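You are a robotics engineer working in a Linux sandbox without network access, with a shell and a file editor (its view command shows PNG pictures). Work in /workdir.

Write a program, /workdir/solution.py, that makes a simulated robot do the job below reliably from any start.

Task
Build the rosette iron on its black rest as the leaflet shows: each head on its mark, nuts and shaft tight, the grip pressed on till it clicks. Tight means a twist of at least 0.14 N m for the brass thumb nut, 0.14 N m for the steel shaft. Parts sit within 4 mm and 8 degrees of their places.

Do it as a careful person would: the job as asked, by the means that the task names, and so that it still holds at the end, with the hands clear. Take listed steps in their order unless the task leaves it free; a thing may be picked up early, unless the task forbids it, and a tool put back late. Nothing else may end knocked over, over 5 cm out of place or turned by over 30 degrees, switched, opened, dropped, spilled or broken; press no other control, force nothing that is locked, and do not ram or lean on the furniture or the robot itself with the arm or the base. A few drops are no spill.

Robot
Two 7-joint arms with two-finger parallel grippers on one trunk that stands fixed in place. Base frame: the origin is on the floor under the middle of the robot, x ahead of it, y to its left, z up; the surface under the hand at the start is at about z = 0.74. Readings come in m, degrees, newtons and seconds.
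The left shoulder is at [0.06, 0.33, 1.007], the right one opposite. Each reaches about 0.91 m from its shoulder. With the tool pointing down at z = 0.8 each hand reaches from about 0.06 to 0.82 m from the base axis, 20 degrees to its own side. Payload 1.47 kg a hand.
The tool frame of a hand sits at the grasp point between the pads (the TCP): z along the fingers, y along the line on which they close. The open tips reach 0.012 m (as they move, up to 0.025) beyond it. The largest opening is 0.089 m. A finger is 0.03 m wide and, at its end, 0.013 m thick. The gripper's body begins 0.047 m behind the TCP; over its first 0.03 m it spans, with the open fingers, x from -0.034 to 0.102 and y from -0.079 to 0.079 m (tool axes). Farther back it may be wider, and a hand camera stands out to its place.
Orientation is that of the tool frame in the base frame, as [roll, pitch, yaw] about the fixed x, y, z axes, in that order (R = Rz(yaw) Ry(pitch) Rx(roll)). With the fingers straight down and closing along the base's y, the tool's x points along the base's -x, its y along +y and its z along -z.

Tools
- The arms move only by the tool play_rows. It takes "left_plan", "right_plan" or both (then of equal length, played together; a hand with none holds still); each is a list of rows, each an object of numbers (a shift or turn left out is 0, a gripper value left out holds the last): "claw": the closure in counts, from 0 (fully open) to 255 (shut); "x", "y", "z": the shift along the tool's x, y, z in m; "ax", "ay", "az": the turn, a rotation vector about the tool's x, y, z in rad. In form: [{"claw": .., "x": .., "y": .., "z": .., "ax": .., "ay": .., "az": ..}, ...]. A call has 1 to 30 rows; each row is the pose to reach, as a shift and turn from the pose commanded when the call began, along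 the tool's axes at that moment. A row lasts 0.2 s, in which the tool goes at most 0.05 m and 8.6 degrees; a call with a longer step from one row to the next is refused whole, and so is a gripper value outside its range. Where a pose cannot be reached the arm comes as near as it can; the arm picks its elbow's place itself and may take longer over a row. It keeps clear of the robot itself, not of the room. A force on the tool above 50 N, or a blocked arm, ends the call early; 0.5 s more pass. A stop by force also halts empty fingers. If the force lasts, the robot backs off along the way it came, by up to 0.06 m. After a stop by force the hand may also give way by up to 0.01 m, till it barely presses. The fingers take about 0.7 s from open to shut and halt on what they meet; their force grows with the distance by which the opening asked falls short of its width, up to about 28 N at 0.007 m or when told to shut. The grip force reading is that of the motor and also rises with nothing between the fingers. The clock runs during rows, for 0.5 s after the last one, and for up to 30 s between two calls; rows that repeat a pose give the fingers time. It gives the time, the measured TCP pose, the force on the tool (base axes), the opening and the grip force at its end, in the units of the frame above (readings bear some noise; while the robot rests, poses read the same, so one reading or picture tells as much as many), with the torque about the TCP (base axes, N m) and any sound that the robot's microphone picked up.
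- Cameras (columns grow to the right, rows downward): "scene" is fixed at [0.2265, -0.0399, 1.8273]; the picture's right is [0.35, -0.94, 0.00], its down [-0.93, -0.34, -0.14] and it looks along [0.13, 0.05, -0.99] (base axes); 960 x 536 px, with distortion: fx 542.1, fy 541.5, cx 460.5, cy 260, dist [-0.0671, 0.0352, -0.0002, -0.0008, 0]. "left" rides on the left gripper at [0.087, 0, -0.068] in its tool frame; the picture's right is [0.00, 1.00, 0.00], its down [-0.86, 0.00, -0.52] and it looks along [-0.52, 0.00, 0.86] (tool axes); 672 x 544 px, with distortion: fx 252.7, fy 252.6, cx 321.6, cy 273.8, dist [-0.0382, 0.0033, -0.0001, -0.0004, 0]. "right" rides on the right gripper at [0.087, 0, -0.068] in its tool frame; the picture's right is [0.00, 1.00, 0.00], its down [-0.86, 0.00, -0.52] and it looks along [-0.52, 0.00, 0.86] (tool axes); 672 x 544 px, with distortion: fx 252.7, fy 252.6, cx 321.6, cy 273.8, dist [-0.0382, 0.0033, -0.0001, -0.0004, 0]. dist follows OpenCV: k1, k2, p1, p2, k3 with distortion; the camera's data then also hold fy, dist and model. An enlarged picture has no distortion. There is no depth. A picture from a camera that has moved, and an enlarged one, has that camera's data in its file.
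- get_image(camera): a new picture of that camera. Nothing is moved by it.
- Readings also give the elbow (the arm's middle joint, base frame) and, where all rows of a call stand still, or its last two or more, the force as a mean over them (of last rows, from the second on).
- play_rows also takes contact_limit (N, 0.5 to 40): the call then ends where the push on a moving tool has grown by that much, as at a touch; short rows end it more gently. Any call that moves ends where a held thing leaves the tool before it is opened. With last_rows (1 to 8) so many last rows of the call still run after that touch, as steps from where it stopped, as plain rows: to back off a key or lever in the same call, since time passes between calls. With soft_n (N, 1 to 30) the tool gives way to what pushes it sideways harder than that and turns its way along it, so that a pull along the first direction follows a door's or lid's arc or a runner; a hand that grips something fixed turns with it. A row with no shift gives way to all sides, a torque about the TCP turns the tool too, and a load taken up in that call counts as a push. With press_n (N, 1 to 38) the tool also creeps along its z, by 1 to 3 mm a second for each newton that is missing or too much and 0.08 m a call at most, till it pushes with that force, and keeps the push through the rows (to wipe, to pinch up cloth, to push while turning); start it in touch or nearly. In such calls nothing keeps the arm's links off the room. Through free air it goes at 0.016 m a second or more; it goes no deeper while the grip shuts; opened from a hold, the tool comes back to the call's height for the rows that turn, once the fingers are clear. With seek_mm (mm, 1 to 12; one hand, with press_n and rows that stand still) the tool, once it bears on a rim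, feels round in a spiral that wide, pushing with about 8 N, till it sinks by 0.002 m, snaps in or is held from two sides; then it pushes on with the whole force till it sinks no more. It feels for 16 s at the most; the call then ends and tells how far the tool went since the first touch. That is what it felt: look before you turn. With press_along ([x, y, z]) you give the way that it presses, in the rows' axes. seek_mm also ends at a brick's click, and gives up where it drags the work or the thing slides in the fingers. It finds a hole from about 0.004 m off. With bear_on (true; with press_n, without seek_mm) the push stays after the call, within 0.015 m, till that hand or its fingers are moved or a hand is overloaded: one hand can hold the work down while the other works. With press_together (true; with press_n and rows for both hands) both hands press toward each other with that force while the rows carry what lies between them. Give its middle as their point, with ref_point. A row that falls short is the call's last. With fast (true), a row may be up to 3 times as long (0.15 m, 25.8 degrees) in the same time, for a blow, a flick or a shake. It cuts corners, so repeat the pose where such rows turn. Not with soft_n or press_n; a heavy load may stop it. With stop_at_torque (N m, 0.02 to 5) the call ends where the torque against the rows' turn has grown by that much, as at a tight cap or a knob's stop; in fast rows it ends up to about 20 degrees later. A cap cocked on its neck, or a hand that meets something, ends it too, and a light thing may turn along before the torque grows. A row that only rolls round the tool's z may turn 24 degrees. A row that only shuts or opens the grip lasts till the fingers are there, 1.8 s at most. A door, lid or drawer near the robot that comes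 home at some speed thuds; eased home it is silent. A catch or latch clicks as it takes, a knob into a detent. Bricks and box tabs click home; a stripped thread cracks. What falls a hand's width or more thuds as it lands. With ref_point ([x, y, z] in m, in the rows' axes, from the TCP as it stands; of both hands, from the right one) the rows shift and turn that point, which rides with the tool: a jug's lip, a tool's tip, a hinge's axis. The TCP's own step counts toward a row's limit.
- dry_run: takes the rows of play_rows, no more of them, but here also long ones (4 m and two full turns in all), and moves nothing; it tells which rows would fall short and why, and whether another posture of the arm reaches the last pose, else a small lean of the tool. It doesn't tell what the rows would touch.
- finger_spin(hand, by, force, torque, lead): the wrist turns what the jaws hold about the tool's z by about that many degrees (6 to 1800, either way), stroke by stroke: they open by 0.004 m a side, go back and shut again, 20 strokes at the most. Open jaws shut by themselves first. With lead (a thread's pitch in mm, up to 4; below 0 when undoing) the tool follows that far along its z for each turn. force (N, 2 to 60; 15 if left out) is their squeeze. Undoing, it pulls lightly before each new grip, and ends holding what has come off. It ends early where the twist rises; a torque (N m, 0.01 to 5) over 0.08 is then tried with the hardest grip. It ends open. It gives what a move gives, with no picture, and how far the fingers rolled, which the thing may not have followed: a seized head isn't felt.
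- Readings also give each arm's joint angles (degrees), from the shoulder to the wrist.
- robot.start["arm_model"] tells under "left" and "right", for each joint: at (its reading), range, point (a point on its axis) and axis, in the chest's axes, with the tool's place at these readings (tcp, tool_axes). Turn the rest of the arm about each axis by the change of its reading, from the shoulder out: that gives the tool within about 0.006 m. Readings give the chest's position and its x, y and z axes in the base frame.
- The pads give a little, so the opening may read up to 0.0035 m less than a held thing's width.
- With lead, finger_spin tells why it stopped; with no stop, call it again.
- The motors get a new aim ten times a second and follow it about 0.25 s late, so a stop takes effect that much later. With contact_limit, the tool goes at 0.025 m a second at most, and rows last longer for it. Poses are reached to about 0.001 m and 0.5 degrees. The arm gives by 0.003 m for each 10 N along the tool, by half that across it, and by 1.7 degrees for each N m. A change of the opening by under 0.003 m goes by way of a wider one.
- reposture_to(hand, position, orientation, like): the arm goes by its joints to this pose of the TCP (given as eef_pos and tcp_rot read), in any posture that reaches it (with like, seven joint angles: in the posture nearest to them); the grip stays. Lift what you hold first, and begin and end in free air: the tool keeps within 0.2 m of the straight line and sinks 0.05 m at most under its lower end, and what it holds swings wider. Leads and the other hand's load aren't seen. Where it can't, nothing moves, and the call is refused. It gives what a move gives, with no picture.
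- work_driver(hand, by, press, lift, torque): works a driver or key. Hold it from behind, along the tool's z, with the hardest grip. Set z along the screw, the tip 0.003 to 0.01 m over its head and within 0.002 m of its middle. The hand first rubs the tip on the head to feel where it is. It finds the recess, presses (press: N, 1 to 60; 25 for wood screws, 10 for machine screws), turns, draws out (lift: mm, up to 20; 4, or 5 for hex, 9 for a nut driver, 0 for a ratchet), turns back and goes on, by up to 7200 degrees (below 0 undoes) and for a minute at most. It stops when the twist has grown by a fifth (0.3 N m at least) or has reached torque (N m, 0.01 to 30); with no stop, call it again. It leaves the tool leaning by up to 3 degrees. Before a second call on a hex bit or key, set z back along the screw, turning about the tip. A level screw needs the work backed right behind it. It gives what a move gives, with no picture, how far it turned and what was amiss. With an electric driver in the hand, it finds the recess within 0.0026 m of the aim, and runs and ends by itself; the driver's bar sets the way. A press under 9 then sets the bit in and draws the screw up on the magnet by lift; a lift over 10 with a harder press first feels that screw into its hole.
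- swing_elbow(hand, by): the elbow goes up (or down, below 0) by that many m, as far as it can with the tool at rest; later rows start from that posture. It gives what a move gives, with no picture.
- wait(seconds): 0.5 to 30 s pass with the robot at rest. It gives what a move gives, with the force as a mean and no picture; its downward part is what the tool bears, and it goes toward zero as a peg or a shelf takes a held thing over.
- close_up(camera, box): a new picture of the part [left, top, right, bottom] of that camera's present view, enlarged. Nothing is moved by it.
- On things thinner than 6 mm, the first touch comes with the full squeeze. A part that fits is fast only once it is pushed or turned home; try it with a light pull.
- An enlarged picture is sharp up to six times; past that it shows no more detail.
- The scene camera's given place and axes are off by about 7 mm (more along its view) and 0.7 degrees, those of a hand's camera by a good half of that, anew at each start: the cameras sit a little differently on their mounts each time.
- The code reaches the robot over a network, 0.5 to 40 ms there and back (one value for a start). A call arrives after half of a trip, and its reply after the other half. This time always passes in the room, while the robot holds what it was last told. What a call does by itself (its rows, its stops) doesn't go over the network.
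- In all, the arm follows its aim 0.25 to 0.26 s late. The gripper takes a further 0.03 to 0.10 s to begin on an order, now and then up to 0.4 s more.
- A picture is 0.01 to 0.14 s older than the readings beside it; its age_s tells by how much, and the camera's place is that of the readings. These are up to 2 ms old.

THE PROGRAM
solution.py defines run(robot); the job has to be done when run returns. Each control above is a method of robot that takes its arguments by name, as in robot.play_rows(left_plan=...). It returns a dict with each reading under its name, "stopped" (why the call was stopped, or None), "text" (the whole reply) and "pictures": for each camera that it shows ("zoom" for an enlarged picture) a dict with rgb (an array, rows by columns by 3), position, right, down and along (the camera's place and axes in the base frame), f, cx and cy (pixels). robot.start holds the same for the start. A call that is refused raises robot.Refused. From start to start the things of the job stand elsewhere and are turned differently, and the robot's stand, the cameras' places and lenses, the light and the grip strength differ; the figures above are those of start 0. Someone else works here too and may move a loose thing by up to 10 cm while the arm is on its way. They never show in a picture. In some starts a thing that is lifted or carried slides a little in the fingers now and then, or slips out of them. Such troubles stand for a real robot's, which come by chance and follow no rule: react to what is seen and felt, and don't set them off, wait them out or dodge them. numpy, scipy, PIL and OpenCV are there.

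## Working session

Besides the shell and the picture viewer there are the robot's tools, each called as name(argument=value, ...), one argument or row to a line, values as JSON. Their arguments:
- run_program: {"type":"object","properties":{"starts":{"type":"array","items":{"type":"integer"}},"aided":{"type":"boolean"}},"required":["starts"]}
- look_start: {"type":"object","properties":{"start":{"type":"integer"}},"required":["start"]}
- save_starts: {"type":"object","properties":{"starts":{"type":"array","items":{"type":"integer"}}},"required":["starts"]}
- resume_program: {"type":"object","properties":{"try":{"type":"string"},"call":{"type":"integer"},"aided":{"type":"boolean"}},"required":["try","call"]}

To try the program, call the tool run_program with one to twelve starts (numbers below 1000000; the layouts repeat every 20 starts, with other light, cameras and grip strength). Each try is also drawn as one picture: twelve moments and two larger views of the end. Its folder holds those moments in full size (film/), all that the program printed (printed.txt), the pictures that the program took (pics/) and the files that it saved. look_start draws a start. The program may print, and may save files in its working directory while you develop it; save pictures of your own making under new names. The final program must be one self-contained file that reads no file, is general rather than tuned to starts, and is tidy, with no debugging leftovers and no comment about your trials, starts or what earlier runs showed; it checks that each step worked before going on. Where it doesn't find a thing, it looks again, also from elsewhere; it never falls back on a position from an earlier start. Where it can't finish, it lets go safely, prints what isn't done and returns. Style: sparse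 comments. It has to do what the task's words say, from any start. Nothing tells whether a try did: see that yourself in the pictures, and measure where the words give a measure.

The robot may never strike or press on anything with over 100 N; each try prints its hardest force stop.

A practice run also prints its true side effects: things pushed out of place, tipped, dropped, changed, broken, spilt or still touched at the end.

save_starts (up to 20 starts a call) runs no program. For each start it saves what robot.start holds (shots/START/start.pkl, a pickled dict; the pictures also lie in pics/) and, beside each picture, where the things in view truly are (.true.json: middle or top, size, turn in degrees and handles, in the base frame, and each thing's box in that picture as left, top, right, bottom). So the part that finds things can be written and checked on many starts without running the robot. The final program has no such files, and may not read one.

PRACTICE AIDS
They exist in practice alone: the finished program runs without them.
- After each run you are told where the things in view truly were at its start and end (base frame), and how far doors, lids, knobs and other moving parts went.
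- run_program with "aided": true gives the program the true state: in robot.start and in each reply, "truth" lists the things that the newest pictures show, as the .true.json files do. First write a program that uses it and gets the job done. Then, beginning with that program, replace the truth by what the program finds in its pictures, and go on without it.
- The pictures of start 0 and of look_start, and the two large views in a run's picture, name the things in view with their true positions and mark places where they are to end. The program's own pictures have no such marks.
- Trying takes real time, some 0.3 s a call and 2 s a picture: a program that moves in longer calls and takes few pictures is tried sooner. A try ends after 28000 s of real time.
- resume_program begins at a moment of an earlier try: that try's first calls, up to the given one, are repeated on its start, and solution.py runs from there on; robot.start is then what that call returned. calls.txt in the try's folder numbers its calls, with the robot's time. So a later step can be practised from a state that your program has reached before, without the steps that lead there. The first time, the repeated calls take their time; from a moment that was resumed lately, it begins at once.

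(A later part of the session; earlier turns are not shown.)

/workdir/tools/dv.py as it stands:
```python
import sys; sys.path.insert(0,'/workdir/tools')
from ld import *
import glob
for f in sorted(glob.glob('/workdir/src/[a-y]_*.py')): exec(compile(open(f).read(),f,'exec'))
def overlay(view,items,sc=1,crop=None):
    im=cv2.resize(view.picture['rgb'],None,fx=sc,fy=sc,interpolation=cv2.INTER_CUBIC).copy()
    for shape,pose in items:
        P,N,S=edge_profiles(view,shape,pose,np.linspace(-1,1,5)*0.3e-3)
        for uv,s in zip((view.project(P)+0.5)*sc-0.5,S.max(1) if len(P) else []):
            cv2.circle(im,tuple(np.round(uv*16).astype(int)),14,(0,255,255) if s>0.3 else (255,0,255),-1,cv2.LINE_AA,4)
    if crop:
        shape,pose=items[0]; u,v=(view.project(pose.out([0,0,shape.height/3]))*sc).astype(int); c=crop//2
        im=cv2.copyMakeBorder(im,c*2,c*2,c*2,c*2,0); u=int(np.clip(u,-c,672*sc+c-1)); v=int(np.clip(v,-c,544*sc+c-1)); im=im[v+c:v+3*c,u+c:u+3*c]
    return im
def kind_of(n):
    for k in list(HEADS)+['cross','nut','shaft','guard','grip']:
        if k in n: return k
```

```bash
cd /workdir && cat tools/ev.sh tools/tr.sh; tools/ev.sh 021_start66 150 560 170 | cut -c1-170 | head -150
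```

```text
#!/bin/bash
# ev.sh run from to : events only
/workdir/tools/tr.sh $1 $2 $3 400 | grep -v "^\[[0-9 ]*\] [lr] " | grep -v " prior \| stock \|insert at" | cut -c1-${4:-170}
#!/bin/bash
# tr.sh run from to [width]
awk -v a=$2 -v b=$3 '{n=substr($1,2)+0; if(n>=a&&n<=b)print}' /workdir/runs/$1/trace.txt | grep -v "  look \(left\|right\)" | sed 's/; the commanded pose is now the measured one//; s/play_rows//; s/contact_limit/cl/; s/stopped in row/stop/; s/(left hand)//; s/(right hand)//; s/   */ /g' | cut -c1-${4:-210}
[151 332] GOT cross 0 attempts 1 t 21 calls 11
[154 334] locate flower True [439. 29.8 748.8] yaw -0.1 tilt 0.1 score 0.66 ERR [-0.1 -0.2 -0.2] tyaw 0.1 ttilt 0
[154 334] sits True flower [-0.7 -0.5 -0.3] yaw -0.2 tilt 0.1 ERR [-0.1 -0.2 -0.2] tyaw 0.1 ttilt 0
[154 334] locate wheel True [439. -50.4 748.8] yaw -0.2 tilt 0.2 score 0.71 ERR [ 0.1 -0.4 -0.2] tyaw 0.2 ttilt 0
[154 334] sits True wheel [-0.7 -0.7 -0.2] yaw -0.2 tilt 0.2 ERR [ 0.1 -0.4 -0.2] tyaw 0.2 ttilt 0
[154 334] locate star True [358.3 29.9 748.6] yaw -0.3 tilt 0.3 score 0.65 ERR [-1.5 2.1 -0.4] tyaw 0.3 ttilt 0
[154 334] sits True star [-1.3 -0.3 -0.4] yaw -0.3 tilt 0.3 ERR [-1.5 2.1 -0.4] tyaw 0.3 ttilt 0
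[154 334] locate heart True [358.6 -50. 748.6] yaw 0.4 tilt 0.1 score 0.62 ERR [ 4.6 -0.1 -0.4] tyaw -0.4 ttilt 0
[154 334] sits True heart [-1. -0.3 -0.4] yaw 0.4 tilt 0.1 ERR [ 4.6 -0.1 -0.4] tyaw -0.4 ttilt 0
[154 334] LOST cross truth [([0.385, -0.138, 0.766], 2)] known []
[157 368] LOST cross truth [([0.385, -0.138, 0.766], 2)] known [([0.385, -0.137, 0.766], 2, np.float64(1.99))]
[157 368] STEP place cross
[161 373] measure cross [ 384.6 -136.9 750.6] yaw 73.2 tilt 2.5 score 0.67 ERR [-0.2 0.5 -0.4] tyaw -0.2 ttilt 2
[164 379] picked right cross [ 0.3 -0. 31.3] yaw 0.2 tilt 179.8 lean 2
[166 381] hold cross [ 0.8 0.3 31.3] yaw 0.0 tilt 179.5 score 1.39 ERR [-0.3 -0.6 -0.4] tyaw -0.3 ttilt 0
[166 381] locate flower True [439.1 29.9 748.9] yaw -0.1 tilt 0.1 score 0.64 ERR [ 0.1 -0.1 -0.1] tyaw 0.1 ttilt 0
[166 381] locate wheel False [439. -50.4 748.8] yaw -0.2 tilt 0.2 score 0.20 ERR [ 0.1 -0.4 -0.2] tyaw 0.2 ttilt 0
[166 381] locate star True [358.5 30. 748.6] yaw -0.3 tilt 0.3 score 0.65 ERR [-1.4 2.2 -0.4] tyaw 0.3 ttilt 0
[166 381] locate heart False [358.6 -50. 748.6] yaw 0.4 tilt 0.1 score 0.16 ERR [ 4.6 -0.1 -0.4] tyaw -0.4 ttilt 0
[168 390] inserted cross -0.1
[170 392] released cross [398.9 -10.4 794.8] yaw 89.9 tilt 0.1 lean 0
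[171 392] sits True cross [0.3 0.3 0.4] yaw -0.2 tilt 0.2 ERR [-0.5 0.2 0.3] tyaw 0.3 ttilt 0
[171 392] DONE cross cpu 198
[171 392] GOT cross 1 attempts 1 t 60 calls 20
[175 399] measure shaft [ 519.8 -219.1 748.1] yaw 0.4 tilt 0.0 score 0.56 ERR [-0.2 -0.1 0.1] tyaw -0.0 ttilt 0
[178 407] picked right shaft [-0.2 0.1 63.2] yaw 60.2 tilt 179.7 lean 0
[178 407] DROP shaft row 4
[180 410] GOT shaft 0 attempts 1 t 18 calls 9
[183 412] LOST shaft truth [([0.493, -0.176, 0.799], 0)] known []
[185 422] LOST shaft truth [([0.493, -0.176, 0.799], 0)] known [([0.491, -0.176, 0.792], 1, np.float64(1.31))]
[189 428] measure shaft [ 492.4 -176. 747.8] yaw 1.0 tilt 0.0 score 0.53 ERR [-0.6 -0. -0.2] tyaw -0.0 ttilt 0
[192 436] picked right shaft [ 0.7 0.1 63.3] yaw 75.1 tilt 180.0 lean 0
[192 436] DROP shaft row 5
[194 438] GOT shaft 1 attempts 1 t 28 calls 14
[197 441] LOST shaft truth [([0.422, -0.16, 0.756], 95)] known []
[199 449] LOST shaft truth [([0.422, -0.16, 0.756], 95)] known []
[201 459] LOST shaft truth [([0.422, -0.16, 0.756], 95)] known [([0.463, -0.111, 0.756], 89, np.float64(1.37))]
[205 472] LOST shaft truth [([0.422, -0.16, 0.756], 95)] known [([0.427, -0.161, 0.764], 85, np.float64(1.53))]
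[205 472] TROUBLE shaft: the shaft is not where it was
[209 484] LOST shaft truth [([0.422, -0.16, 0.756], 95)] known [([0.423, -0.163, 0.766], 107, np.float64(1.46))]
[209 484] TROUBLE shaft: the shaft is not where it was
[213 494] measure shaft [ 420. -111.8 768.1] yaw 91.5 tilt 102.3 score 0.43 ERR [-0.3 -1.6 1.3] tyaw -0.0 ttilt 95
[217 501] picked right shaft [-44.6 0.1 37.9] yaw -0.3 tilt 108.3 lean 30
[221 508] hold shaft [-42.8 0.2 46.8] yaw -0.3 tilt 116.2 score 1.32 ERR [-0.3 -0. -0.3] tyaw -0.0 ttilt 8
[223 512] hold shaft [-42.6 0.2 47. ] yaw -0.2 tilt 116.3 score 1.27 ERR [-0.3 0.2 -1. ] tyaw -0.0 ttilt 0
[226 522] released shaft [ 407.8 -222.5 747.8] yaw -42.9 tilt 0.4 lean 64
[230 528] measure shaft [ 406.6 -221.8 748.3] yaw -42.9 tilt 0.0 score 0.40 ERR [-0.4 0.2 0.3] tyaw 0.0 ttilt 0
[233 536] picked right shaft [-0.5 0.1 63. ] yaw -30.2 tilt 180.0 lean 0
[233 536] DROP shaft row 4
[235 539] GOT shaft 2 attempts 3 t 100 calls 41
[238 541] LOST shaft truth [([0.404, -0.164, 0.799], 0)] known []
[240 550] LOST shaft truth [([0.404, -0.164, 0.799], 0)] known [([0.404, -0.165, 0.801], 1, np.float64(1.13))]
[244 555] measure shaft [ 403.6 -164. 747.9] yaw -0.5 tilt 0.0 score 0.41 ERR [-0.4 0. -0.1] tyaw -0.0 ttilt 0
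[247 563] picked right shaft [-0.4 0.1 62.3] yaw -44.9 tilt 179.8 lean 0
[249 567] hold shaft [ 0. -0.1 62.3] yaw -44.9 tilt 179.3 score 1.06 ERR [-0.4 -0. -0.5] tyaw -0.0 ttilt 0
[252 576] released shaft [ 407.5 -226.4 748. ] yaw 1.8 tilt 0.7 lean 0
[252 576] GOT shaft 3 attempts 1 t 37 calls 17
[256 582] measure nut [ 526. -425.9 739.6] yaw -140.2 tilt 0.0 score 0.40 ERR [-1. 0.1 -0.4] tyaw -0.0 ttilt 0
[260 596] picked right nut [-0. 0.2 26.3] yaw -165.0 tilt 180.0 lean 0
[260 596] DROP nut row 4
[262 600] GOT nut 0 attempts 1 t 24 calls 10
[265 602] LOST nut truth [([0.574, -0.432, 0.75], 90), ([0.582, -0.071, 0.746], 0), ([0.431, -0.418, 0.746], 0), ([0.347, -0.408, 0.746], 0)] known [([0.579, -0.073, 0.75
[269 608] measure nut [ 570.3 -425.2 750. ] yaw -5.5 tilt 76.0 score 0.26 ERR [2. 5.7 1.5] tyaw -0.0 ttilt 90
[273 621] picked right nut [-5.1 0.2 25. ] yaw -2.7 tilt 126.2 lean 22
[275 625] hold nut [-7.1 0.3 25. ] yaw -6.4 tilt 106.6 score 1.50 ERR [-1.3 -0.1 0.4] tyaw -0.0 ttilt 142
[279 631] hold nut [-7.2 0.5 25.1] yaw -7.0 tilt 106.5 score 1.46 ERR [-1. -0.2 0.3] tyaw -0.0 ttilt 145
[282 640] released nut [ 662.7 -428.4 746.4] yaw -6.9 tilt 40.3 lean 33
[284 643] LOST nut truth [([0.659, -0.428, 0.746], 180), ([0.582, -0.071, 0.746], 0), ([0.431, -0.418, 0.746], 0), ([0.347, -0.408, 0.746], 0)] known [([0.579, -0.073, 0.
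[288 649] measure nut [ 658.9 -428.1 737.7] yaw -19.9 tilt 0.0 score 0.40 ERR [-0.1 -0.1 -2.3] tyaw -0.0 ttilt 180
[291 659] picked right nut [-0. 0.2 28.5] yaw 0.1 tilt 179.9 lean 0
[291 659] DROP nut row 3
[293 662] GOT nut 1 attempts 1 t 62 calls 31
[296 665] LOST nut truth [([0.659, -0.429, 0.746], 180), ([0.582, -0.071, 0.746], 0), ([0.431, -0.418, 0.746], 0), ([0.347, -0.408, 0.746], 0)] known [([0.579, -0.073, 0.
[300 670] measure nut [ 659.3 -428.5 738.6] yaw -101.3 tilt 0.0 score 0.41 ERR [ 0.3 0.5 -1.4] tyaw -0.0 ttilt 180
[303 680] picked right nut [-0.5 0.2 28. ] yaw 89.9 tilt 180.0 lean 0
[305 683] hold nut [ 5.6 0.1 23.9] yaw 89.8 tilt 170.5 score 1.23 ERR [ 3.4 -0.3 2.3] tyaw -0.0 ttilt 180
[307 686] hold nut [ 5.6 0.2 23.9] yaw 89.6 tilt 170.5 score 1.28 ERR [ 4.1 -1. 1.5] tyaw 0.0 ttilt 171
[310 695] released nut [ 665. -426.5 743.3] yaw -98.6 tilt 0.3 lean 9
[310 695] GOT nut 2 attempts 1 t 33 calls 17
[315 704] measure grip [430.9 142.2 745.8] yaw 1.5 tilt 0.0 score 0.49 ERR [-0.1 -0.8 0.8] tyaw -0.0 ttilt 0
[318 710] picked left grip [ 0.4 -0.6 64.7] yaw -30.3 tilt 179.7 lean 0
[318 710] DROP grip row 3
[320 714] GOT grip 0 attempts 1 t 19 calls 10
[323 716] TROUBLE grip: 'shaft'
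[323 716] Traceback (most recent call last):
[326 722] LOST grip truth [([0.431, 0.143, 0.787], 0)] known [([0.437, -0.072, 0.795], 4, np.float64(1.06))]
[330 727] LOST grip truth [([0.431, 0.143, 0.787], 0)] known [([0.428, -0.066, 0.788], 5, np.float64(1.43))]
[330 727] TROUBLE grip: the grip is not where it was
[334 737] LOST grip truth [([0.431, 0.143, 0.787], 0)] known []
[334 737] TROUBLE grip: the grip is not where it was
[336 742] LOST grip truth [([0.431, 0.143, 0.787], 0)] known [([0.436, -0.072, 0.795], 4, np.float64(1.09))]
[341 748] LOST grip truth [([0.431, 0.143, 0.787], 0)] known [([0.428, -0.066, 0.788], 5, np.float64(1.43))]
[341 748] TROUBLE grip: the grip is not where it was
[345 758] LOST grip truth [([0.431, 0.143, 0.787], 0)] known []
[345 758] TROUBLE grip: the grip is not where it was
[347 763] LOST grip truth [([0.431, 0.143, 0.787], 0)] known [([0.436, -0.072, 0.795], 4, np.float64(1.07)), ([0.419, -0.058, 0.79], 5, np.float64(1.21))]
[351 797] LOST grip truth [([0.431, 0.143, 0.787], 0)] known [([0.438, -0.067, 0.791], 7, np.float64(1.06)), ([0.38, -0.066, 0.791], 6, np.float64(1.1))]
[351 797] TROUBLE grip: the grip is not where it was
[355 803] LOST grip truth [([0.431, 0.143, 0.787], 0)] known [([0.373, -0.069, 0.791], 3, np.float64(1.25)), ([0.449, 0.013, 0.792], 6, np.float64(1.22))]
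[355 803] TROUBLE grip: the grip is not where it was
[355 803] GAVEUP grip
[359 810] measure nut [ 346.5 -408.2 739.7] yaw 0.1 tilt 0.0 score 0.43 ERR [-0.5 -0.2 -0.3] tyaw -0.0 ttilt 0
[365 828] picked right nut [ 0.1 0.2 26.7] yaw 74.8 tilt 179.9 lean 0
[367 832] hold nut [ 0.4 0.3 26.4] yaw 74.8 tilt 179.6 score 1.77 ERR [16.7 91. 59. ] tyaw -0.0 ttilt 0
[370 841] released nut [ 449. -325.7 747.8] yaw -14.3 tilt 0.4 lean 0
[374 847] measure nut [ 430.6 -417.7 740.6] yaw 0.0 tilt 0.0 score 0.56 ERR [-0.4 0.3 0.6] tyaw 0.0 ttilt 0
[378 859] picked right nut [-0.4 0.2 27.3] yaw 90.1 tilt 179.9 lean 0
[380 862] hold nut [ 0.2 0.2 27.4] yaw 90.1 tilt 179.9 score 1.82 ERR [51.4 31. 50.7] tyaw -0.0 ttilt 0
[383 871] released nut [ 483. -384.8 740.3] yaw -7.7 tilt 0.2 lean 0
[387 876] measure nut [ 448.3 -325.7 747.6] yaw 0.1 tilt 0.0 score 0.59 ERR [17.3 92.3 7.6] tyaw 0.0 ttilt 0
[390 887] picked right nut [ 0. 0.2 27.3] yaw 74.8 tilt 180.0 lean 0
[392 890] hold nut [ 0. 0.3 26.8] yaw 74.8 tilt 179.8 score 1.73 ERR [ 75.5 109.6 59. ] tyaw -0.0 ttilt 0
[395 899] released nut [ 506.1 -308.2 747.7] yaw -11.9 tilt 0.0 lean 0
[399 905] measure nut [ 482.3 -385.8 739.9] yaw 60.2 tilt 0.0 score 0.55 ERR [51.3 32.2 -0.1] tyaw 0.0 ttilt 0
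[403 917] picked right nut [ 0.3 0.3 26.7] yaw 30.0 tilt 180.0 lean 0
[405 920] hold nut [ 0.5 0.2 26.5] yaw 30.0 tilt 179.7 score 1.88 ERR [103.6 0.6 50.6] tyaw -0.0 ttilt 0
[408 929] released nut [ 535. -416. 739.8] yaw 49.7 tilt 0.2 lean 0
[412 935] measure nut [ 505.8 -308.3 747.8] yaw -0.1 tilt 0.0 score 0.58 ERR [ 74.8 109.7 7.8] tyaw -0.0 ttilt 0
[415 945] picked right nut [ 0. 0.2 27.2] yaw 89.8 tilt 180.0 lean 0
[417 949] hold nut [ 0.4 0.2 27.1] yaw 89.8 tilt 179.7 score 1.82 ERR [ 73.3 -15.7 48.2] tyaw 0.0 ttilt 171
[420 958] released nut [ 735.2 -442. 740.1] yaw -9.3 tilt 0.3 lean 0
[424 965] measure nut [ 534.4 -416.5 739.4] yaw 49.6 tilt 0.0 score 0.55 ERR [103.4 1.5 -0.6] tyaw -0.0 ttilt 0
[427 976] picked right nut [-0.6 0.2 27.1] yaw 30.0 tilt 179.9 lean 0
[429 979] hold nut [-0.5 0.2 26.7] yaw 30.0 tilt 179.8 score 1.76 ERR [-68.5 -20.8 49.2] tyaw 0.0 ttilt 171
[432 988] released nut [ 592.9 -446.5 739.5] yaw 47.7 tilt 0.4 lean 0
[436 994] measure nut [ 658.9 -425.5 751.6] yaw 179.9 tilt 180.0 score 0.56 ERR [-1.1 0.5 -2.4] tyaw -0.0 ttilt 171
[440 1011] picked right nut [-6.7 0.2 18.6] yaw -99.0 tilt 53.8 lean 54
[442 1015] hold nut [-6.5 0.3 18.3] yaw -98.9 tilt 54.3 score 1.70 ERR [0.2 0.2 0.1] tyaw 0.0 ttilt 100
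[445 1025] released nut [ 626.6 -468.6 755.9] yaw 168.1 tilt 99.3 lean 26
[447 1027] LOST nut truth [([0.623, -0.472, 0.75], 90), ([0.582, -0.071, 0.746], 0), ([0.591, -0.446, 0.746], 0), ([0.735, -0.443, 0.746], 0)] known [([0.58, -0.07, 0.75]
[447 1027] TROUBLE nut: the nut could not be taken upright
[451 1034] measure nut [ 624.2 -465.7 749.1] yaw 73.5 tilt 90.8 score 0.39 ERR [-0.7 0.6 -1. ] tyaw 0.0 ttilt 90
[455 1047] picked right nut [-16.4 0.2 20.9] yaw 118.0 tilt 89.9 lean 1
[459 1054] hold nut [-17. 0.3 20.3] yaw 22.4 tilt 90.3 score 1.95 ERR [-1. 0. -1.] tyaw 0.0 ttilt 31
[462 1064] released nut [ 483.2 -371. 743.3] yaw -96.0 tilt 31.5 lean 58
[464 1067] LOST nut truth [([0.483, -0.37, 0.746], 0), ([0.582, -0.071, 0.746], 0), ([0.591, -0.446, 0.746], 0), ([0.735, -0.443, 0.746], 0)] known [([0.58, -0.07, 0.75],
[468 1073] measure nut [ 483.1 -369.5 739.6] yaw -119.6 tilt 0.0 score 0.42 ERR [ 0.1 0.5 -0.4] tyaw 0.0 ttilt 0
[473 1092] picked right nut [ 6.8 0.2 26.8] yaw -150.0 tilt 179.9 lean 0
[475 1096] hold nut [ 6.8 0.3 26.4] yaw -150.0 tilt 179.9 score 1.81 ERR [ 0.1 -0.6 -0. ] tyaw 0.0 ttilt 0
[478 1105] released nut [ 507.2 -312.7 747.5] yaw -117.8 tilt 0.1 lean 0
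[482 1111] measure nut [ 590.3 -445.6 739.9] yaw 79.4 tilt 0.0 score 0.56 ERR [-0.7 0.4 -0.1] tyaw -0.0 ttilt 0
[485 1123] picked right nut [-0.4 0.3 26.9] yaw -14.9 tilt 179.8 lean 0
[487 1126] hold nut [ 0.1 0.3 26.7] yaw -14.9 tilt 179.7 score 1.71 ERR [ 0.1 -0.6 0.3] tyaw 0.0 ttilt 0
[490 1135] released nut [ 697.7 -378.9 739.9] yaw 40.7 tilt 0.1 lean 0
[495 1147] measure nut [581.9 -70.6 739.5] yaw -140.1 tilt 0.0 score 0.41 ERR [-0.1 0.4 -0.5] tyaw -0.0 ttilt 0
[498 1158] picked right nut [-0.5 0.3 27.1] yaw -60.0 tilt 179.9 lean 0
[500 1163] hold nut [-0.2 0.3 26.9] yaw -60.0 tilt 179.9 score 1.85 ERR [-0.6 0.3 -0.7] tyaw 0.0 ttilt 0
[503 1172] released nut [544.7 -22.3 739.5] yaw -177.7 tilt 0.3 lean 0
[507 1181] measure nut [ 734.7 -442.5 739.7] yaw 120.2 tilt 0.0 score 0.57 ERR [-0.3 0.5 -0.3] tyaw -0.0 ttilt 0
[510 1192] picked right nut [ 0.1 0.3 27.4] yaw -74.9 tilt 180.0 lean 0
```

```bash
cd /workdir && tools/ev.sh 021_start66 0 151 170 | grep -v "locate\|sits" | cut -c1-150 | head -60; echo; tools/ev.sh 021_start67 0 346 170 | grep -v "locate\|sits"| cut -c1-150 | head -90
```

```text
[17 27] CAL [-1.23 -0.25 1.04] [-0.13 0.68 -0.04] [399.7 -9.7 749. ] yaw 0.0 tilt 0.0 rms 0.072
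[38 64] CAL [ 0.5 1.9 -0.7] [-0.09 0.11 0.37] [399.7 -10.2 748.2] yaw 0.0 tilt 0.0 rms 0.106
[47 84] STEP place flower
[51 95] measure flower [534.8 49.6 738.7] yaw 6.5 tilt 0.0 score 0.55 ERR [-0.2 -0.4 -1.3] tyaw -0.5 ttilt 0
[54 102] picked left flower [ 0.5 -0. 44.9] yaw -120.1 tilt 179.9 lean 0
[56 105] hold flower [ 0.1 -0.6 44.5] yaw -120.1 tilt 179.8 score 1.19 ERR [-0. 0. -0.6] tyaw 0.1 ttilt 0
[58 111] inserted flower -0.2
[60 114] released flower [439.8 29.5 748. ] yaw -0.1 tilt 0.2 lean 0
[61 114] DONE flower cpu 34
[61 114] GOT flower 0 attempts 1 t 30 calls 14
[65 144] measure wheel [282. 280.6 744.3] yaw 21.8 tilt 8.9 score 0.56 ERR [-0.1 -0.8 -0.1] tyaw 0.2 ttilt 9
[68 158] picked left wheel [ 6.4 -0.3 44.7] yaw -45.6 tilt 167.8 lean 6
[68 158] DROP wheel row 3
[70 161] GOT wheel 0 attempts 1 t 47 calls 9
[73 164] LOST wheel truth [([0.27, 0.282, 0.776], 8)] known [([0.27, 0.282, 0.775], 8, np.float64(1.32))]
[73 164] STEP place wheel
[77 186] measure wheel [274.1 282.5 742.4] yaw 20.7 tilt 7.9 score 0.56 ERR [-0.4 0.2 -0.9] tyaw 0.3 ttilt 8
[80 201] picked left wheel [ 7.8 -0.3 44.2] yaw -45.7 tilt 168.0 lean 6
[82 206] hold wheel [ 7.9 -0.6 43.8] yaw -45.8 tilt 167.6 score 1.34 ERR [-0.5 -0.3 -1.1] tyaw 0.0 ttilt 0
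[84 212] inserted wheel 0.1
[86 215] released wheel [439.7 -50. 748.3] yaw -0.0 tilt 0.2 lean 12
[87 215] DONE wheel cpu 96
[87 215] GOT wheel 1 attempts 1 t 53 calls 17
[91 223] measure star [475.2 280.3 744.5] yaw 7.4 tilt 0.0 score 0.62 ERR [-0.8 2.3 -0.5] tyaw -0.4 ttilt 0
[94 230] picked left star [ 0.3 -0.3 45.3] yaw -15.0 tilt 179.9 lean 0
[94 230] DROP star row 4
[96 232] GOT star 0 attempts 1 t 18 calls 9
[99 235] LOST star truth [([0.452, 0.225, 0.778], 0)] known [([0.451, 0.227, 0.778], 0, np.float64(1.6))]
[99 235] STEP place star
[103 243] measure star [450.4 227.1 744.7] yaw 11.8 tilt 0.0 score 0.64 ERR [-1.6 2.1 -0.3] tyaw 0.2 ttilt 0
[106 250] picked left star [-0. -0.3 45. ] yaw -75.1 tilt 179.9 lean 0
[108 253] hold star [ 0.2 -0.6 45.2] yaw -75.5 tilt 179.9 score 1.31 ERR [-1.4 2. -0.7] tyaw -0.3 ttilt 0
[110 260] inserted star 0.3
[112 263] released star [359.5 30. 748.5] yaw -0.2 tilt 0.1 lean 0
[113 263] DONE star cpu 107
[113 263] GOT star 1 attempts 1 t 30 calls 17
[117 270] measure heart [361. 300.4 743.9] yaw 124.7 tilt 0.0 score 0.65 ERR [-3. 3.4 -1.1] tyaw 0.3 ttilt 0
[120 277] picked left heart [ 0.1 -0.5 44.9] yaw -150.1 tilt 179.8 lean 0
[120 277] DROP heart row 3
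[122 280] GOT heart 0 attempts 1 t 17 calls 9
[125 282] LOST heart truth [([0.365, 0.294, 0.778], 0)] known [([0.362, 0.297, 0.778], 0, np.float64(1.74))]
[125 282] STEP place heart
[129 290] measure heart [361.3 297.3 744.3] yaw 124.8 tilt 0.0 score 0.67 ERR [-3.7 3.3 -0.7] tyaw 0.2 ttilt 0
[132 297] picked left heart [-0.1 -0.5 45.2] yaw -165.0 tilt 179.8 lean 0
[135 303] hold heart [-0.1 -0.6 45.1] yaw -165.1 tilt 179.9 score 1.25 ERR [ 4.3 -0. -1.2] tyaw -0.1 ttilt 0
[137 309] inserted heart 0.1
[139 312] released heart [359.2 -50.6 748.3] yaw 0.2 tilt 0.2 lean 0
[140 312] DONE heart cpu 118
[140 312] GOT heart 1 attempts 1 t 32 calls 18
[146 324] measure cross [ 381.7 -195.9 747.7] yaw 64.2 tilt 0.0 score 0.70 ERR [-0.3 0.1 -0.3] tyaw -0.2 ttilt 0
[149 329] picked right cross [ 0.2 0. 30.5] yaw -0.0 tilt 179.9 lean 0
[149 329] DROP cross row 4
[151 332] GOT cross 0 attempts 1 t 21 calls 11
 File "solution.py", line 2062, in cycle
 self.recover(name)
 ~~~~~~~~~~~~^^^^^^
 File "solution.py", line 1892, in recover
 self.after_fall(arm, name, Thing(load.kind, arm.pose * load.pose))
 ~~~~~~~~~~~~~~~^^^^^^^^^^^^^^^^^^^^^^^^^^^^^^^^^^^^^^^^^^^^^^^^^^^
 File "solution.py", line 1899, in after_fall

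[23 35] CAL [ 0.11 3.14 -0.45] [0.03 0.13 0.21] [499.6 -10.1 749. ] yaw 0.1 tilt 0.0 rms 0.065
[54 84] CAL [0.75 0.89 2.37] [0.02 0.24 0.04] [499.9 -10.3 748.7] yaw 0.0 tilt 0.0 rms 0.1
[67 105] STEP place flower
[75 120] measure flower [643.5 -16.1 739.7] yaw 41.3 tilt 0.0 score 0.58 ERR [-0.5 -0.1 -0.3] tyaw -0.3 ttilt 0
[78 126] picked left flower [ 0.2 0. 44.3] yaw -149.7 tilt 179.9 lean 0
[82 131] hold flower [-0.6 -0.4 44.3] yaw -149.6 tilt 179.8 score 1.43 ERR [ 0.3 -0.1 -0.6] tyaw 0.0 ttilt 0
[84 138] inserted flower 0.2
[86 140] released flower [540.1 30.2 748.9] yaw 60.0 tilt 0.3 lean 0
[87 140] DONE flower cpu 31
[87 140] GOT flower 0 attempts 1 t 35 calls 20
[94 152] measure wheel [388.4 241.5 743.3] yaw -0.0 tilt 6.2 score 0.65 ERR [-0.2 -0.3 0.1] tyaw 0.0 ttilt 6
[97 159] picked left wheel [-0.3 -0.2 45.8] yaw -59.9 tilt 179.9 lean 6
[97 159] DROP wheel row 3
[99 162] GOT wheel 0 attempts 1 t 22 calls 12
[102 165] LOST wheel truth [([0.43, 0.29, 0.033], 0)] known []
[104 175] LOST wheel truth [([0.43, 0.29, 0.033], 0)] known []
[108 186] LOST wheel truth [([0.43, 0.29, 0.033], 0)] known []
[108 186] STEP place wheel
[110 198] LOST wheel truth [([0.43, 0.29, 0.033], 0)] known []
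[114 211] LOST wheel truth [([0.43, 0.29, 0.033], 0)] known []
[118 224] LOST wheel truth [([0.43, 0.29, 0.033], 0)] known []
[122 236] LOST wheel truth [([0.43, 0.29, 0.033], 0)] known []
[125 247] LOST wheel truth [([0.43, 0.29, 0.033], 0)] known []
[128 258] LOST wheel truth [([0.43, 0.29, 0.033], 0)] known []
[130 268] LOST wheel truth [([0.43, 0.29, 0.033], 0)] known []
[133 278] LOST wheel truth [([0.43, 0.29, 0.033], 0)] known []
[135 287] LOST wheel truth [([0.43, 0.29, 0.033], 0)] known []
[139 302] LOST wheel truth [([0.43, 0.29, 0.033], 0)] known []
[141 312] LOST wheel truth [([0.43, 0.29, 0.033], 0)] known []
[145 324] LOST wheel truth [([0.43, 0.29, 0.033], 0)] known []
[149 335] LOST wheel truth [([0.43, 0.29, 0.033], 0)] known []
[152 348] LOST wheel truth [([0.43, 0.29, 0.033], 0)] known []
[154 358] LOST wheel truth [([0.43, 0.29, 0.033], 0)] known []
[158 373] LOST wheel truth [([0.43, 0.29, 0.033], 0)] known []
[160 377] LOST wheel truth [([0.43, 0.29, 0.033], 0)] known []
[163 391] LOST wheel truth [([0.43, 0.29, 0.033], 0)] known []
[165 404] LOST wheel truth [([0.43, 0.29, 0.033], 0)] known []
[167 416] LOST wheel truth [([0.43, 0.29, 0.033], 0)] known []
[170 432] LOST wheel truth [([0.43, 0.29, 0.033], 0)] known []
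[172 442] LOST wheel truth [([0.43, 0.29, 0.033], 0)] known []
[174 452] LOST wheel truth [([0.43, 0.29, 0.033], 0)] known []
[178 464] LOST wheel truth [([0.43, 0.29, 0.033], 0)] known []
[181 476] LOST wheel truth [([0.43, 0.29, 0.033], 0)] known []
[183 486] LOST wheel truth [([0.43, 0.29, 0.033], 0)] known []
[187 498] LOST wheel truth [([0.43, 0.29, 0.033], 0)] known []
[190 503] LOST wheel truth [([0.43, 0.29, 0.033], 0)] known []
[192 513] LOST wheel truth [([0.43, 0.29, 0.033], 0)] known []
[194 522] LOST wheel truth [([0.43, 0.29, 0.033], 0)] known []
[200 539] LOST wheel truth [([0.43, 0.29, 0.033], 0)] known []
[204 550] LOST wheel truth [([0.43, 0.29, 0.033], 0)] known []
[206 558] LOST wheel truth [([0.43, 0.29, 0.033], 0)] known []
[208 568] LOST wheel truth [([0.43, 0.29, 0.033], 0)] known []
[210 579] LOST wheel truth [([0.43, 0.29, 0.033], 0)] known []
[212 590] LOST wheel truth [([0.43, 0.29, 0.033], 0)] known []
[215 603] LOST wheel truth [([0.43, 0.29, 0.033], 0)] known []
[217 610] LOST wheel truth [([0.43, 0.29, 0.033], 0)] known []
[219 622] LOST wheel truth [([0.43, 0.29, 0.033], 0)] known []
[222 634] LOST wheel truth [([0.43, 0.29, 0.033], 0)] known []
[224 645] LOST wheel truth [([0.43, 0.29, 0.033], 0)] known []
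[229 659] LOST wheel truth [([0.43, 0.29, 0.033], 0)] known []
[232 670] LOST wheel truth [([0.43, 0.29, 0.033], 0)] known []
[235 679] LOST wheel truth [([0.43, 0.29, 0.033], 0)] known []
[237 688] LOST wheel truth [([0.43, 0.29, 0.033], 0)] known []
[239 700] LOST wheel truth [([0.43, 0.29, 0.033], 0)] known []
[242 712] LOST wheel truth [([0.43, 0.29, 0.033], 0)] known []
[245 720] LOST wheel truth [([0.43, 0.29, 0.033], 0)] known []
[247 730] LOST wheel truth [([0.43, 0.29, 0.033], 0)] known []
[249 741] LOST wheel truth [([0.43, 0.29, 0.033], 0)] known []
[252 754] LOST wheel truth [([0.43, 0.29, 0.033], 0)] known []
[254 764] LOST wheel truth [([0.43, 0.29, 0.033], 0)] known []
[256 776] LOST wheel truth [([0.43, 0.29, 0.033], 0)] known []
[258 786] LOST wheel truth [([0.43, 0.29, 0.033], 0)] known []
[262 802] LOST wheel truth [([0.43, 0.29, 0.033], 0)] known []
[266 814] LOST wheel truth [([0.43, 0.29, 0.033], 0)] known []
[268 824] LOST wheel truth [([0.43, 0.29, 0.033], 0)] known []
[270 834] LOST wheel truth [([0.43, 0.29, 0.033], 0)] known []
[272 845] LOST wheel truth [([0.43, 0.29, 0.033], 0)] known []
[276 856] LOST wheel truth [([0.43, 0.29, 0.033], 0)] known []
[276 856] TROUBLE wheel: the wheel was not found
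[276 856] GAVEUP lost wheel
[287 879] measure star [531.5 386.8 739.4] yaw 35.5 tilt 0.0 score 0.60 ERR [-1.5 0.8 -0.6] tyaw 0.5 ttilt 0
[290 886] picked left star [-0.3 -0.2 45.9] yaw -30.1 tilt 179.9 lean 0
[290 886] DROP star row 2
[292 889] GOT star 0 attempts 1 t 33 calls 16
[296 893] LOST star truth [([0.476, 0.376, 0.773], 0)] known [([0.475, 0.378, 0.774], 0, np.float64(1.35))]
[296 893] STEP place star
[300 899] measure star [473.7 377.6 739.1] yaw 31.6 tilt 0.0 score 0.61 ERR [-2.3 1.6 -0.9] tyaw 0.4 ttilt 0
[303 906] picked left star [ 0.5 -0.2 44.9] yaw -30.0 tilt 180.0 lean 0
[305 910] hold star [ 0.3 -0.4 44.6] yaw -30.1 tilt 179.5 score 1.32 ERR [-1. 2.3 -0.2] tyaw -0.1 ttilt 0
[308 917] inserted star -0.4
```

```bash
cd /workdir && cat tools/lv.py tools/ja.py src/z_dev.py; ls runs/021_start66 | head; ls runs/021_start66/pics | wc -l; du -sh runs/021_*; df -h . | tail -1
```

```text
import sys; sys.path.insert(0,'/workdir/tools')
from dv import *
import pickle,glob
from PIL import Image
def views(run,tags=None,ns=None):
    r='/workdir/runs/'+run
    V=pickle.load(open(r+'/views.pkl','rb')); P=sorted(glob.glob(r+'/pics/*zoom.png'),key=lambda f:int(f.split('/')[-1].split('_')[0]))
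    for v,f in zip(V,P):
        if (tags is None or v['tag'] in tags) and (ns is None or v['n'] in ns):
            pic=dict(v['pic'],rgb=np.array(Image.open(f).convert('RGB')))
            w=View(pic,v['mount'],v['gain'],Pose(*v['tool']),v['gap']); w.d=v; w.file=f
            yield w
def save(ims,cols,name='/workdir/v/m.png',sc=1):
    H=max(i.shape[0] for i in ims);W=max(i.shape[1] for i in ims); rows=-(-len(ims)//cols)
    M=np.zeros((rows*H,cols*W,3),np.uint8)
    for k,im in enumerate(ims): M[k//cols*H:k//cols*H+im.shape[0],k%cols*W:k%cols*W+im.shape[1]]=im
    if sc!=1: M=cv2.resize(M,None,fx=sc,fy=sc,interpolation=cv2.INTER_AREA)
    Image.fromarray(M).save(name)
import sys,time; sys.path.insert(0,'/workdir/tools')
from lv import *
class R: pass
def job_at(run,n):
    s=int(run.split('start')[1]); r=R(); r.start=pickle.load(open(f'/workdir/shots/{s%20}/start.pkl','rb')); j=Job(r)
    V=pickle.load(open(f'/workdir/runs/{run}/views.pkl','rb')); V=[v for v in V if v['n']<=n]
    rest=Pose(*[v for v in V if v['rest']][-1]['rest']); j.bench=Bench(rest)
    for arm,away in zip(j.arms,(0.34,-0.48)):
        arm.home=pointing_down([0.42,rest.p[1]+away,1.04],0); arm.wall=j.bench.high[1]-5*MM; arm.aim=arm.home; arm.rest=rest
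    for w in views(run,['look_over'],[v['n'] for v in V]): j.bench.note_ground(Search(w,j.bench))
    v=V[-1]; j.last=v
    j.bench.loose=[Thing(k,Pose(p,R_),s) for k,p,R_,s in v['loose']]
    j.bench.built={k:Thing(a,Pose(p,R_)) for k,(a,p,R_) in v['built'].items()}
    for a in j.arms:
        if a.hand==v['hand']: a.aim=Pose(*v['tool'])
    return j
def hmap(j,name='/workdir/v/m.png'):
    H=j.bench.heights(); im=cv2.applyColorMap(np.uint8(np.clip(np.sqrt(np.maximum(H-BENCH,0)/0.15),0,1)*255),cv2.COLORMAP_JET)[...,::-1]
    im=np.ascontiguousarray(im.transpose(1,0,2)[::-1,::-1]); Image.fromarray(im).resize((im.shape[1]*3//2,im.shape[0]*3//2),0).save(name)


# ================= development only
import pickle, time, traceback, sys, builtins
np.set_printoptions(precision=2, suppress=True, linewidth=200)
class Halt(BaseException): pass
class Dev:
    cap = 2400; out = None; views = []; t = 0; truth = []; n = 0
def say(*a):
    if Dev.out is None: Dev.out = open('trace.txt', 'w')
    builtins.print(f'[{Dev.n} {Dev.t:.0f}]', *a, file=Dev.out, flush=True)
def ps(p): return f'{np.round(p.p * 1000, 1)} yaw {p.yaw:.1f} tilt {p.tilt:.1f}'
class Spy:
    def __init__(s, robot): s.r = robot; s.start = robot.start; s.Refused = robot.Refused
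    def __getattr__(s, name):
        def f(**kw):
            try: r = getattr(s.r, name)(**kw)
            except s.Refused as e: say('REFUSED', name, str(e)[:300]); raise
            Dev.n += 1; Dev.t = r.get('t', Dev.t)
            if Dev.t > Dev.cap: raise Halt
            if 'truth' in r and r['truth']: Dev.truth = r['truth']
            h = kw.get('hand') or ('left' if 'left_plan' in kw else 'right' if 'right_plan' in kw else None)
            extra = ' | '.join(x for x in r['text'].split('\n') if not x.startswith(('t:', 'left_', 'right_', 'chest', 'left joints', 'right joints', 'stops so', 'truth')))
            if h and name != 'dry_run':
                o = {k: v for k, v in kw.items() if not k.endswith('_plan') and k not in ('hand', 'like', 'position', 'orientation', 'ref_point')}
                say('    ', h[0], name, len(kw.get(h + '_plan', [])), o or '', np.round(np.array(r[h + '_eef_pos']) * 1000, 1), r[h + '_tcp_rot'], 'F', r[h + '_wrist_force'], 'Mz', r[h + '_moment'][2], 'gap', r[h + '_finger_gap'], 'q', np.round(r[h + '_joint angles']).astype(int).tolist(), extra[:330].replace('the force on the tool changed by as much as was asked', 'TOUCH').replace('; the commanded pose now lies on the row\'s line, as far along as the tool', ''))
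            return r
        return f
def hook(cls, name, after=None, before=None):
    old = getattr(cls, name) if isinstance(cls, type) else cls[name]
    def new(*a, **k):
        if before: before(*a, **k)
        r = old(*a, **k)
        if after: after(r, *a, **k)
        return r
    if isinstance(cls, type): setattr(cls, name, new)
    else: cls[name] = new
def truth_of(kind, pose):
    c = pose.out([0, 0, SHAPES[kind].height / 2]); T = [t for t in Dev.truth if kind in t['name']]
    if not T: return ''
    t = min(T, key=lambda t: np.linalg.norm(c - t['centre']))
    return f"ERR {np.round((c - t['centre']) * 1000, 1)} tyaw {wrap(t['yaw'] + 90 - pose.yaw, SHAPES[kind].period or 1e-9):.1f} ttilt {t['tilt']}"
def note_view(v, arm, points):
    v.n = Dev.n
    fr = sys._getframe(2)
    Dev.views.append(dict(n=Dev.n, hand=arm.hand, tag=fr.f_code.co_name, pic={k: x for k, x in v.picture.items() if k != 'rgb'}, tool=(v.tool.p, v.tool.R), gap=v.gap, mount=arm.mount, gain=arm.gain,
        load=arm.load and (arm.load.kind, arm.load.pose.p, arm.load.pose.R), truth=Dev.truth, built={k: (t.kind, t.pose.p, t.pose.R) for k, t in (JOB[0].bench.built if JOB[0].bench else {}).items()},
        loose=[(t.kind, t.pose.p, t.pose.R, t.score) for t in (JOB[0].bench.loose if JOB[0].bench else [])], rest=arm.rest and (arm.rest.p, arm.rest.R)))
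    say('  look', arm.hand, fr.f_code.co_name, 'f', v.f)
    pickle.dump(Dev.views, open('views.pkl', 'wb'))
JOB = []
hook(Arm, 'look', note_view)
hook(Job, '__init__', lambda r, s, robot: JOB.append(s))
hook(globals(), 'calibrate', lambda r, v: say('CAL', r[0][:3] * 1e3, r[0][3:] / DEG, ps(r[1]), 'rms', round(r[2] * 1e3, 3)))
hook(Cell, 'take_stock', lambda r, s, v, lost=None: say('  stock', lost, len(r), ', '.join(f'{t.kind} {t.pose.p[0]:.3f} {t.pose.p[1]:.3f} t{t.pose.tilt:.0f} {t.score:.2f}' for t in s.bench.loose if lost in (None, t.kind))) or lost and say('  LOST', lost, 'truth', [(t['centre'], t['tilt']) for t in Dev.truth if lost in t['name'] and abs(t['centre'][2] - 0.805) > 0.0005], 'known', [(np.round(t.middle, 3).tolist(), round(t.pose.tilt), round(t.score, 2)) for t in s.bench.loose if t.kind == lost]))
hook(Handler, 'measure', lambda r, s, v, t: say('  measure', t.kind, ps(r[0]), f'score {r[1]:.2f}', truth_of(t.kind, r[0])))
hook(Handler, 'pick', lambda r, s, arm, *a: say('  picked', arm.hand, arm.load.kind, ps(arm.load.pose), 'lean', round(180 - arm.aim.tilt)))
hook(Handler, 'release', lambda r, s, arm: say('  released', r.kind, ps(r.pose), 'lean', round(180 - arm.aim.tilt)))
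hook(Handler, 'check_hold', lambda r, s, arm, v: say('  hold', arm.load.kind, ps(arm.load.pose), f'score {arm.load.score:.2f}', truth_of(arm.load.kind, v.tool * arm.load.pose)), lambda s, arm, v: say('  prior', ps(arm.load.pose)))
hook(Handler, 'insert', lambda r, s, arm, seat, *a: say('  inserted', arm.load.kind, round(r * 1e3, 1)), lambda s, arm, seat, *a: say('  insert at', ps(seat)))
hook(Job, 'locate', lambda r, s, v, name, *a: say('  locate', name, r, ps(s.bench.built[name].pose), f'score {match(v, s.bench.built[name].shape, s.bench.built[name].pose):.2f}', truth_of(s.bench.built[name].kind, s.bench.built[name].pose)))
hook(Job, 'sits', lambda r, s, t, seat: say('  sits', r, t.kind, ps(seat.inverse() * t.pose), truth_of(t.kind, t.pose)))
hook(Job, 'head_error', lambda r, s, arm, head: say('  HEAD', head, arm.hand[0], round(r, 1), [(t['yaw']) for t in Dev.truth if np.hypot(*(np.array(t['centre'][:2]) - s.bench.built[head].pose.p[:2])) < 0.012]))
for _m in ('place', 'tighten_nut', 'tighten_shaft', 'press_grip'):
    hook(Job, _m, lambda r, s, name: say('DONE', name, f'cpu {time.process_time():.0f}'), lambda s, name, _m=_m: say('STEP', _m, name))
import builtins
def print(*a):
    e = sys.exc_info()[1]
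    if e is not None and not isinstance(e, Halt):
        say('TROUBLE', *a)
        if not isinstance(e, Trouble): say(traceback.format_exc())
    builtins.print(f'[{Dev.n}]', *[str(x)[:110] for x in a])
_run = run
def run(robot):
    try:
        _run(Spy(robot))
    except Halt:
        print('halted')
    except BaseException:
        say(traceback.format_exc()); raise
    finally:
        print('t', Dev.t, 'calls', Dev.n, 'cpu', round(time.process_time()))
calls.txt
film
film.png
pics
printed.txt
solution.py
trace.txt
views.pkl
572
114M	runs/021_start66
49M	runs/021_start67
/dev/vda        252G  1.9G   80G   3% /
```

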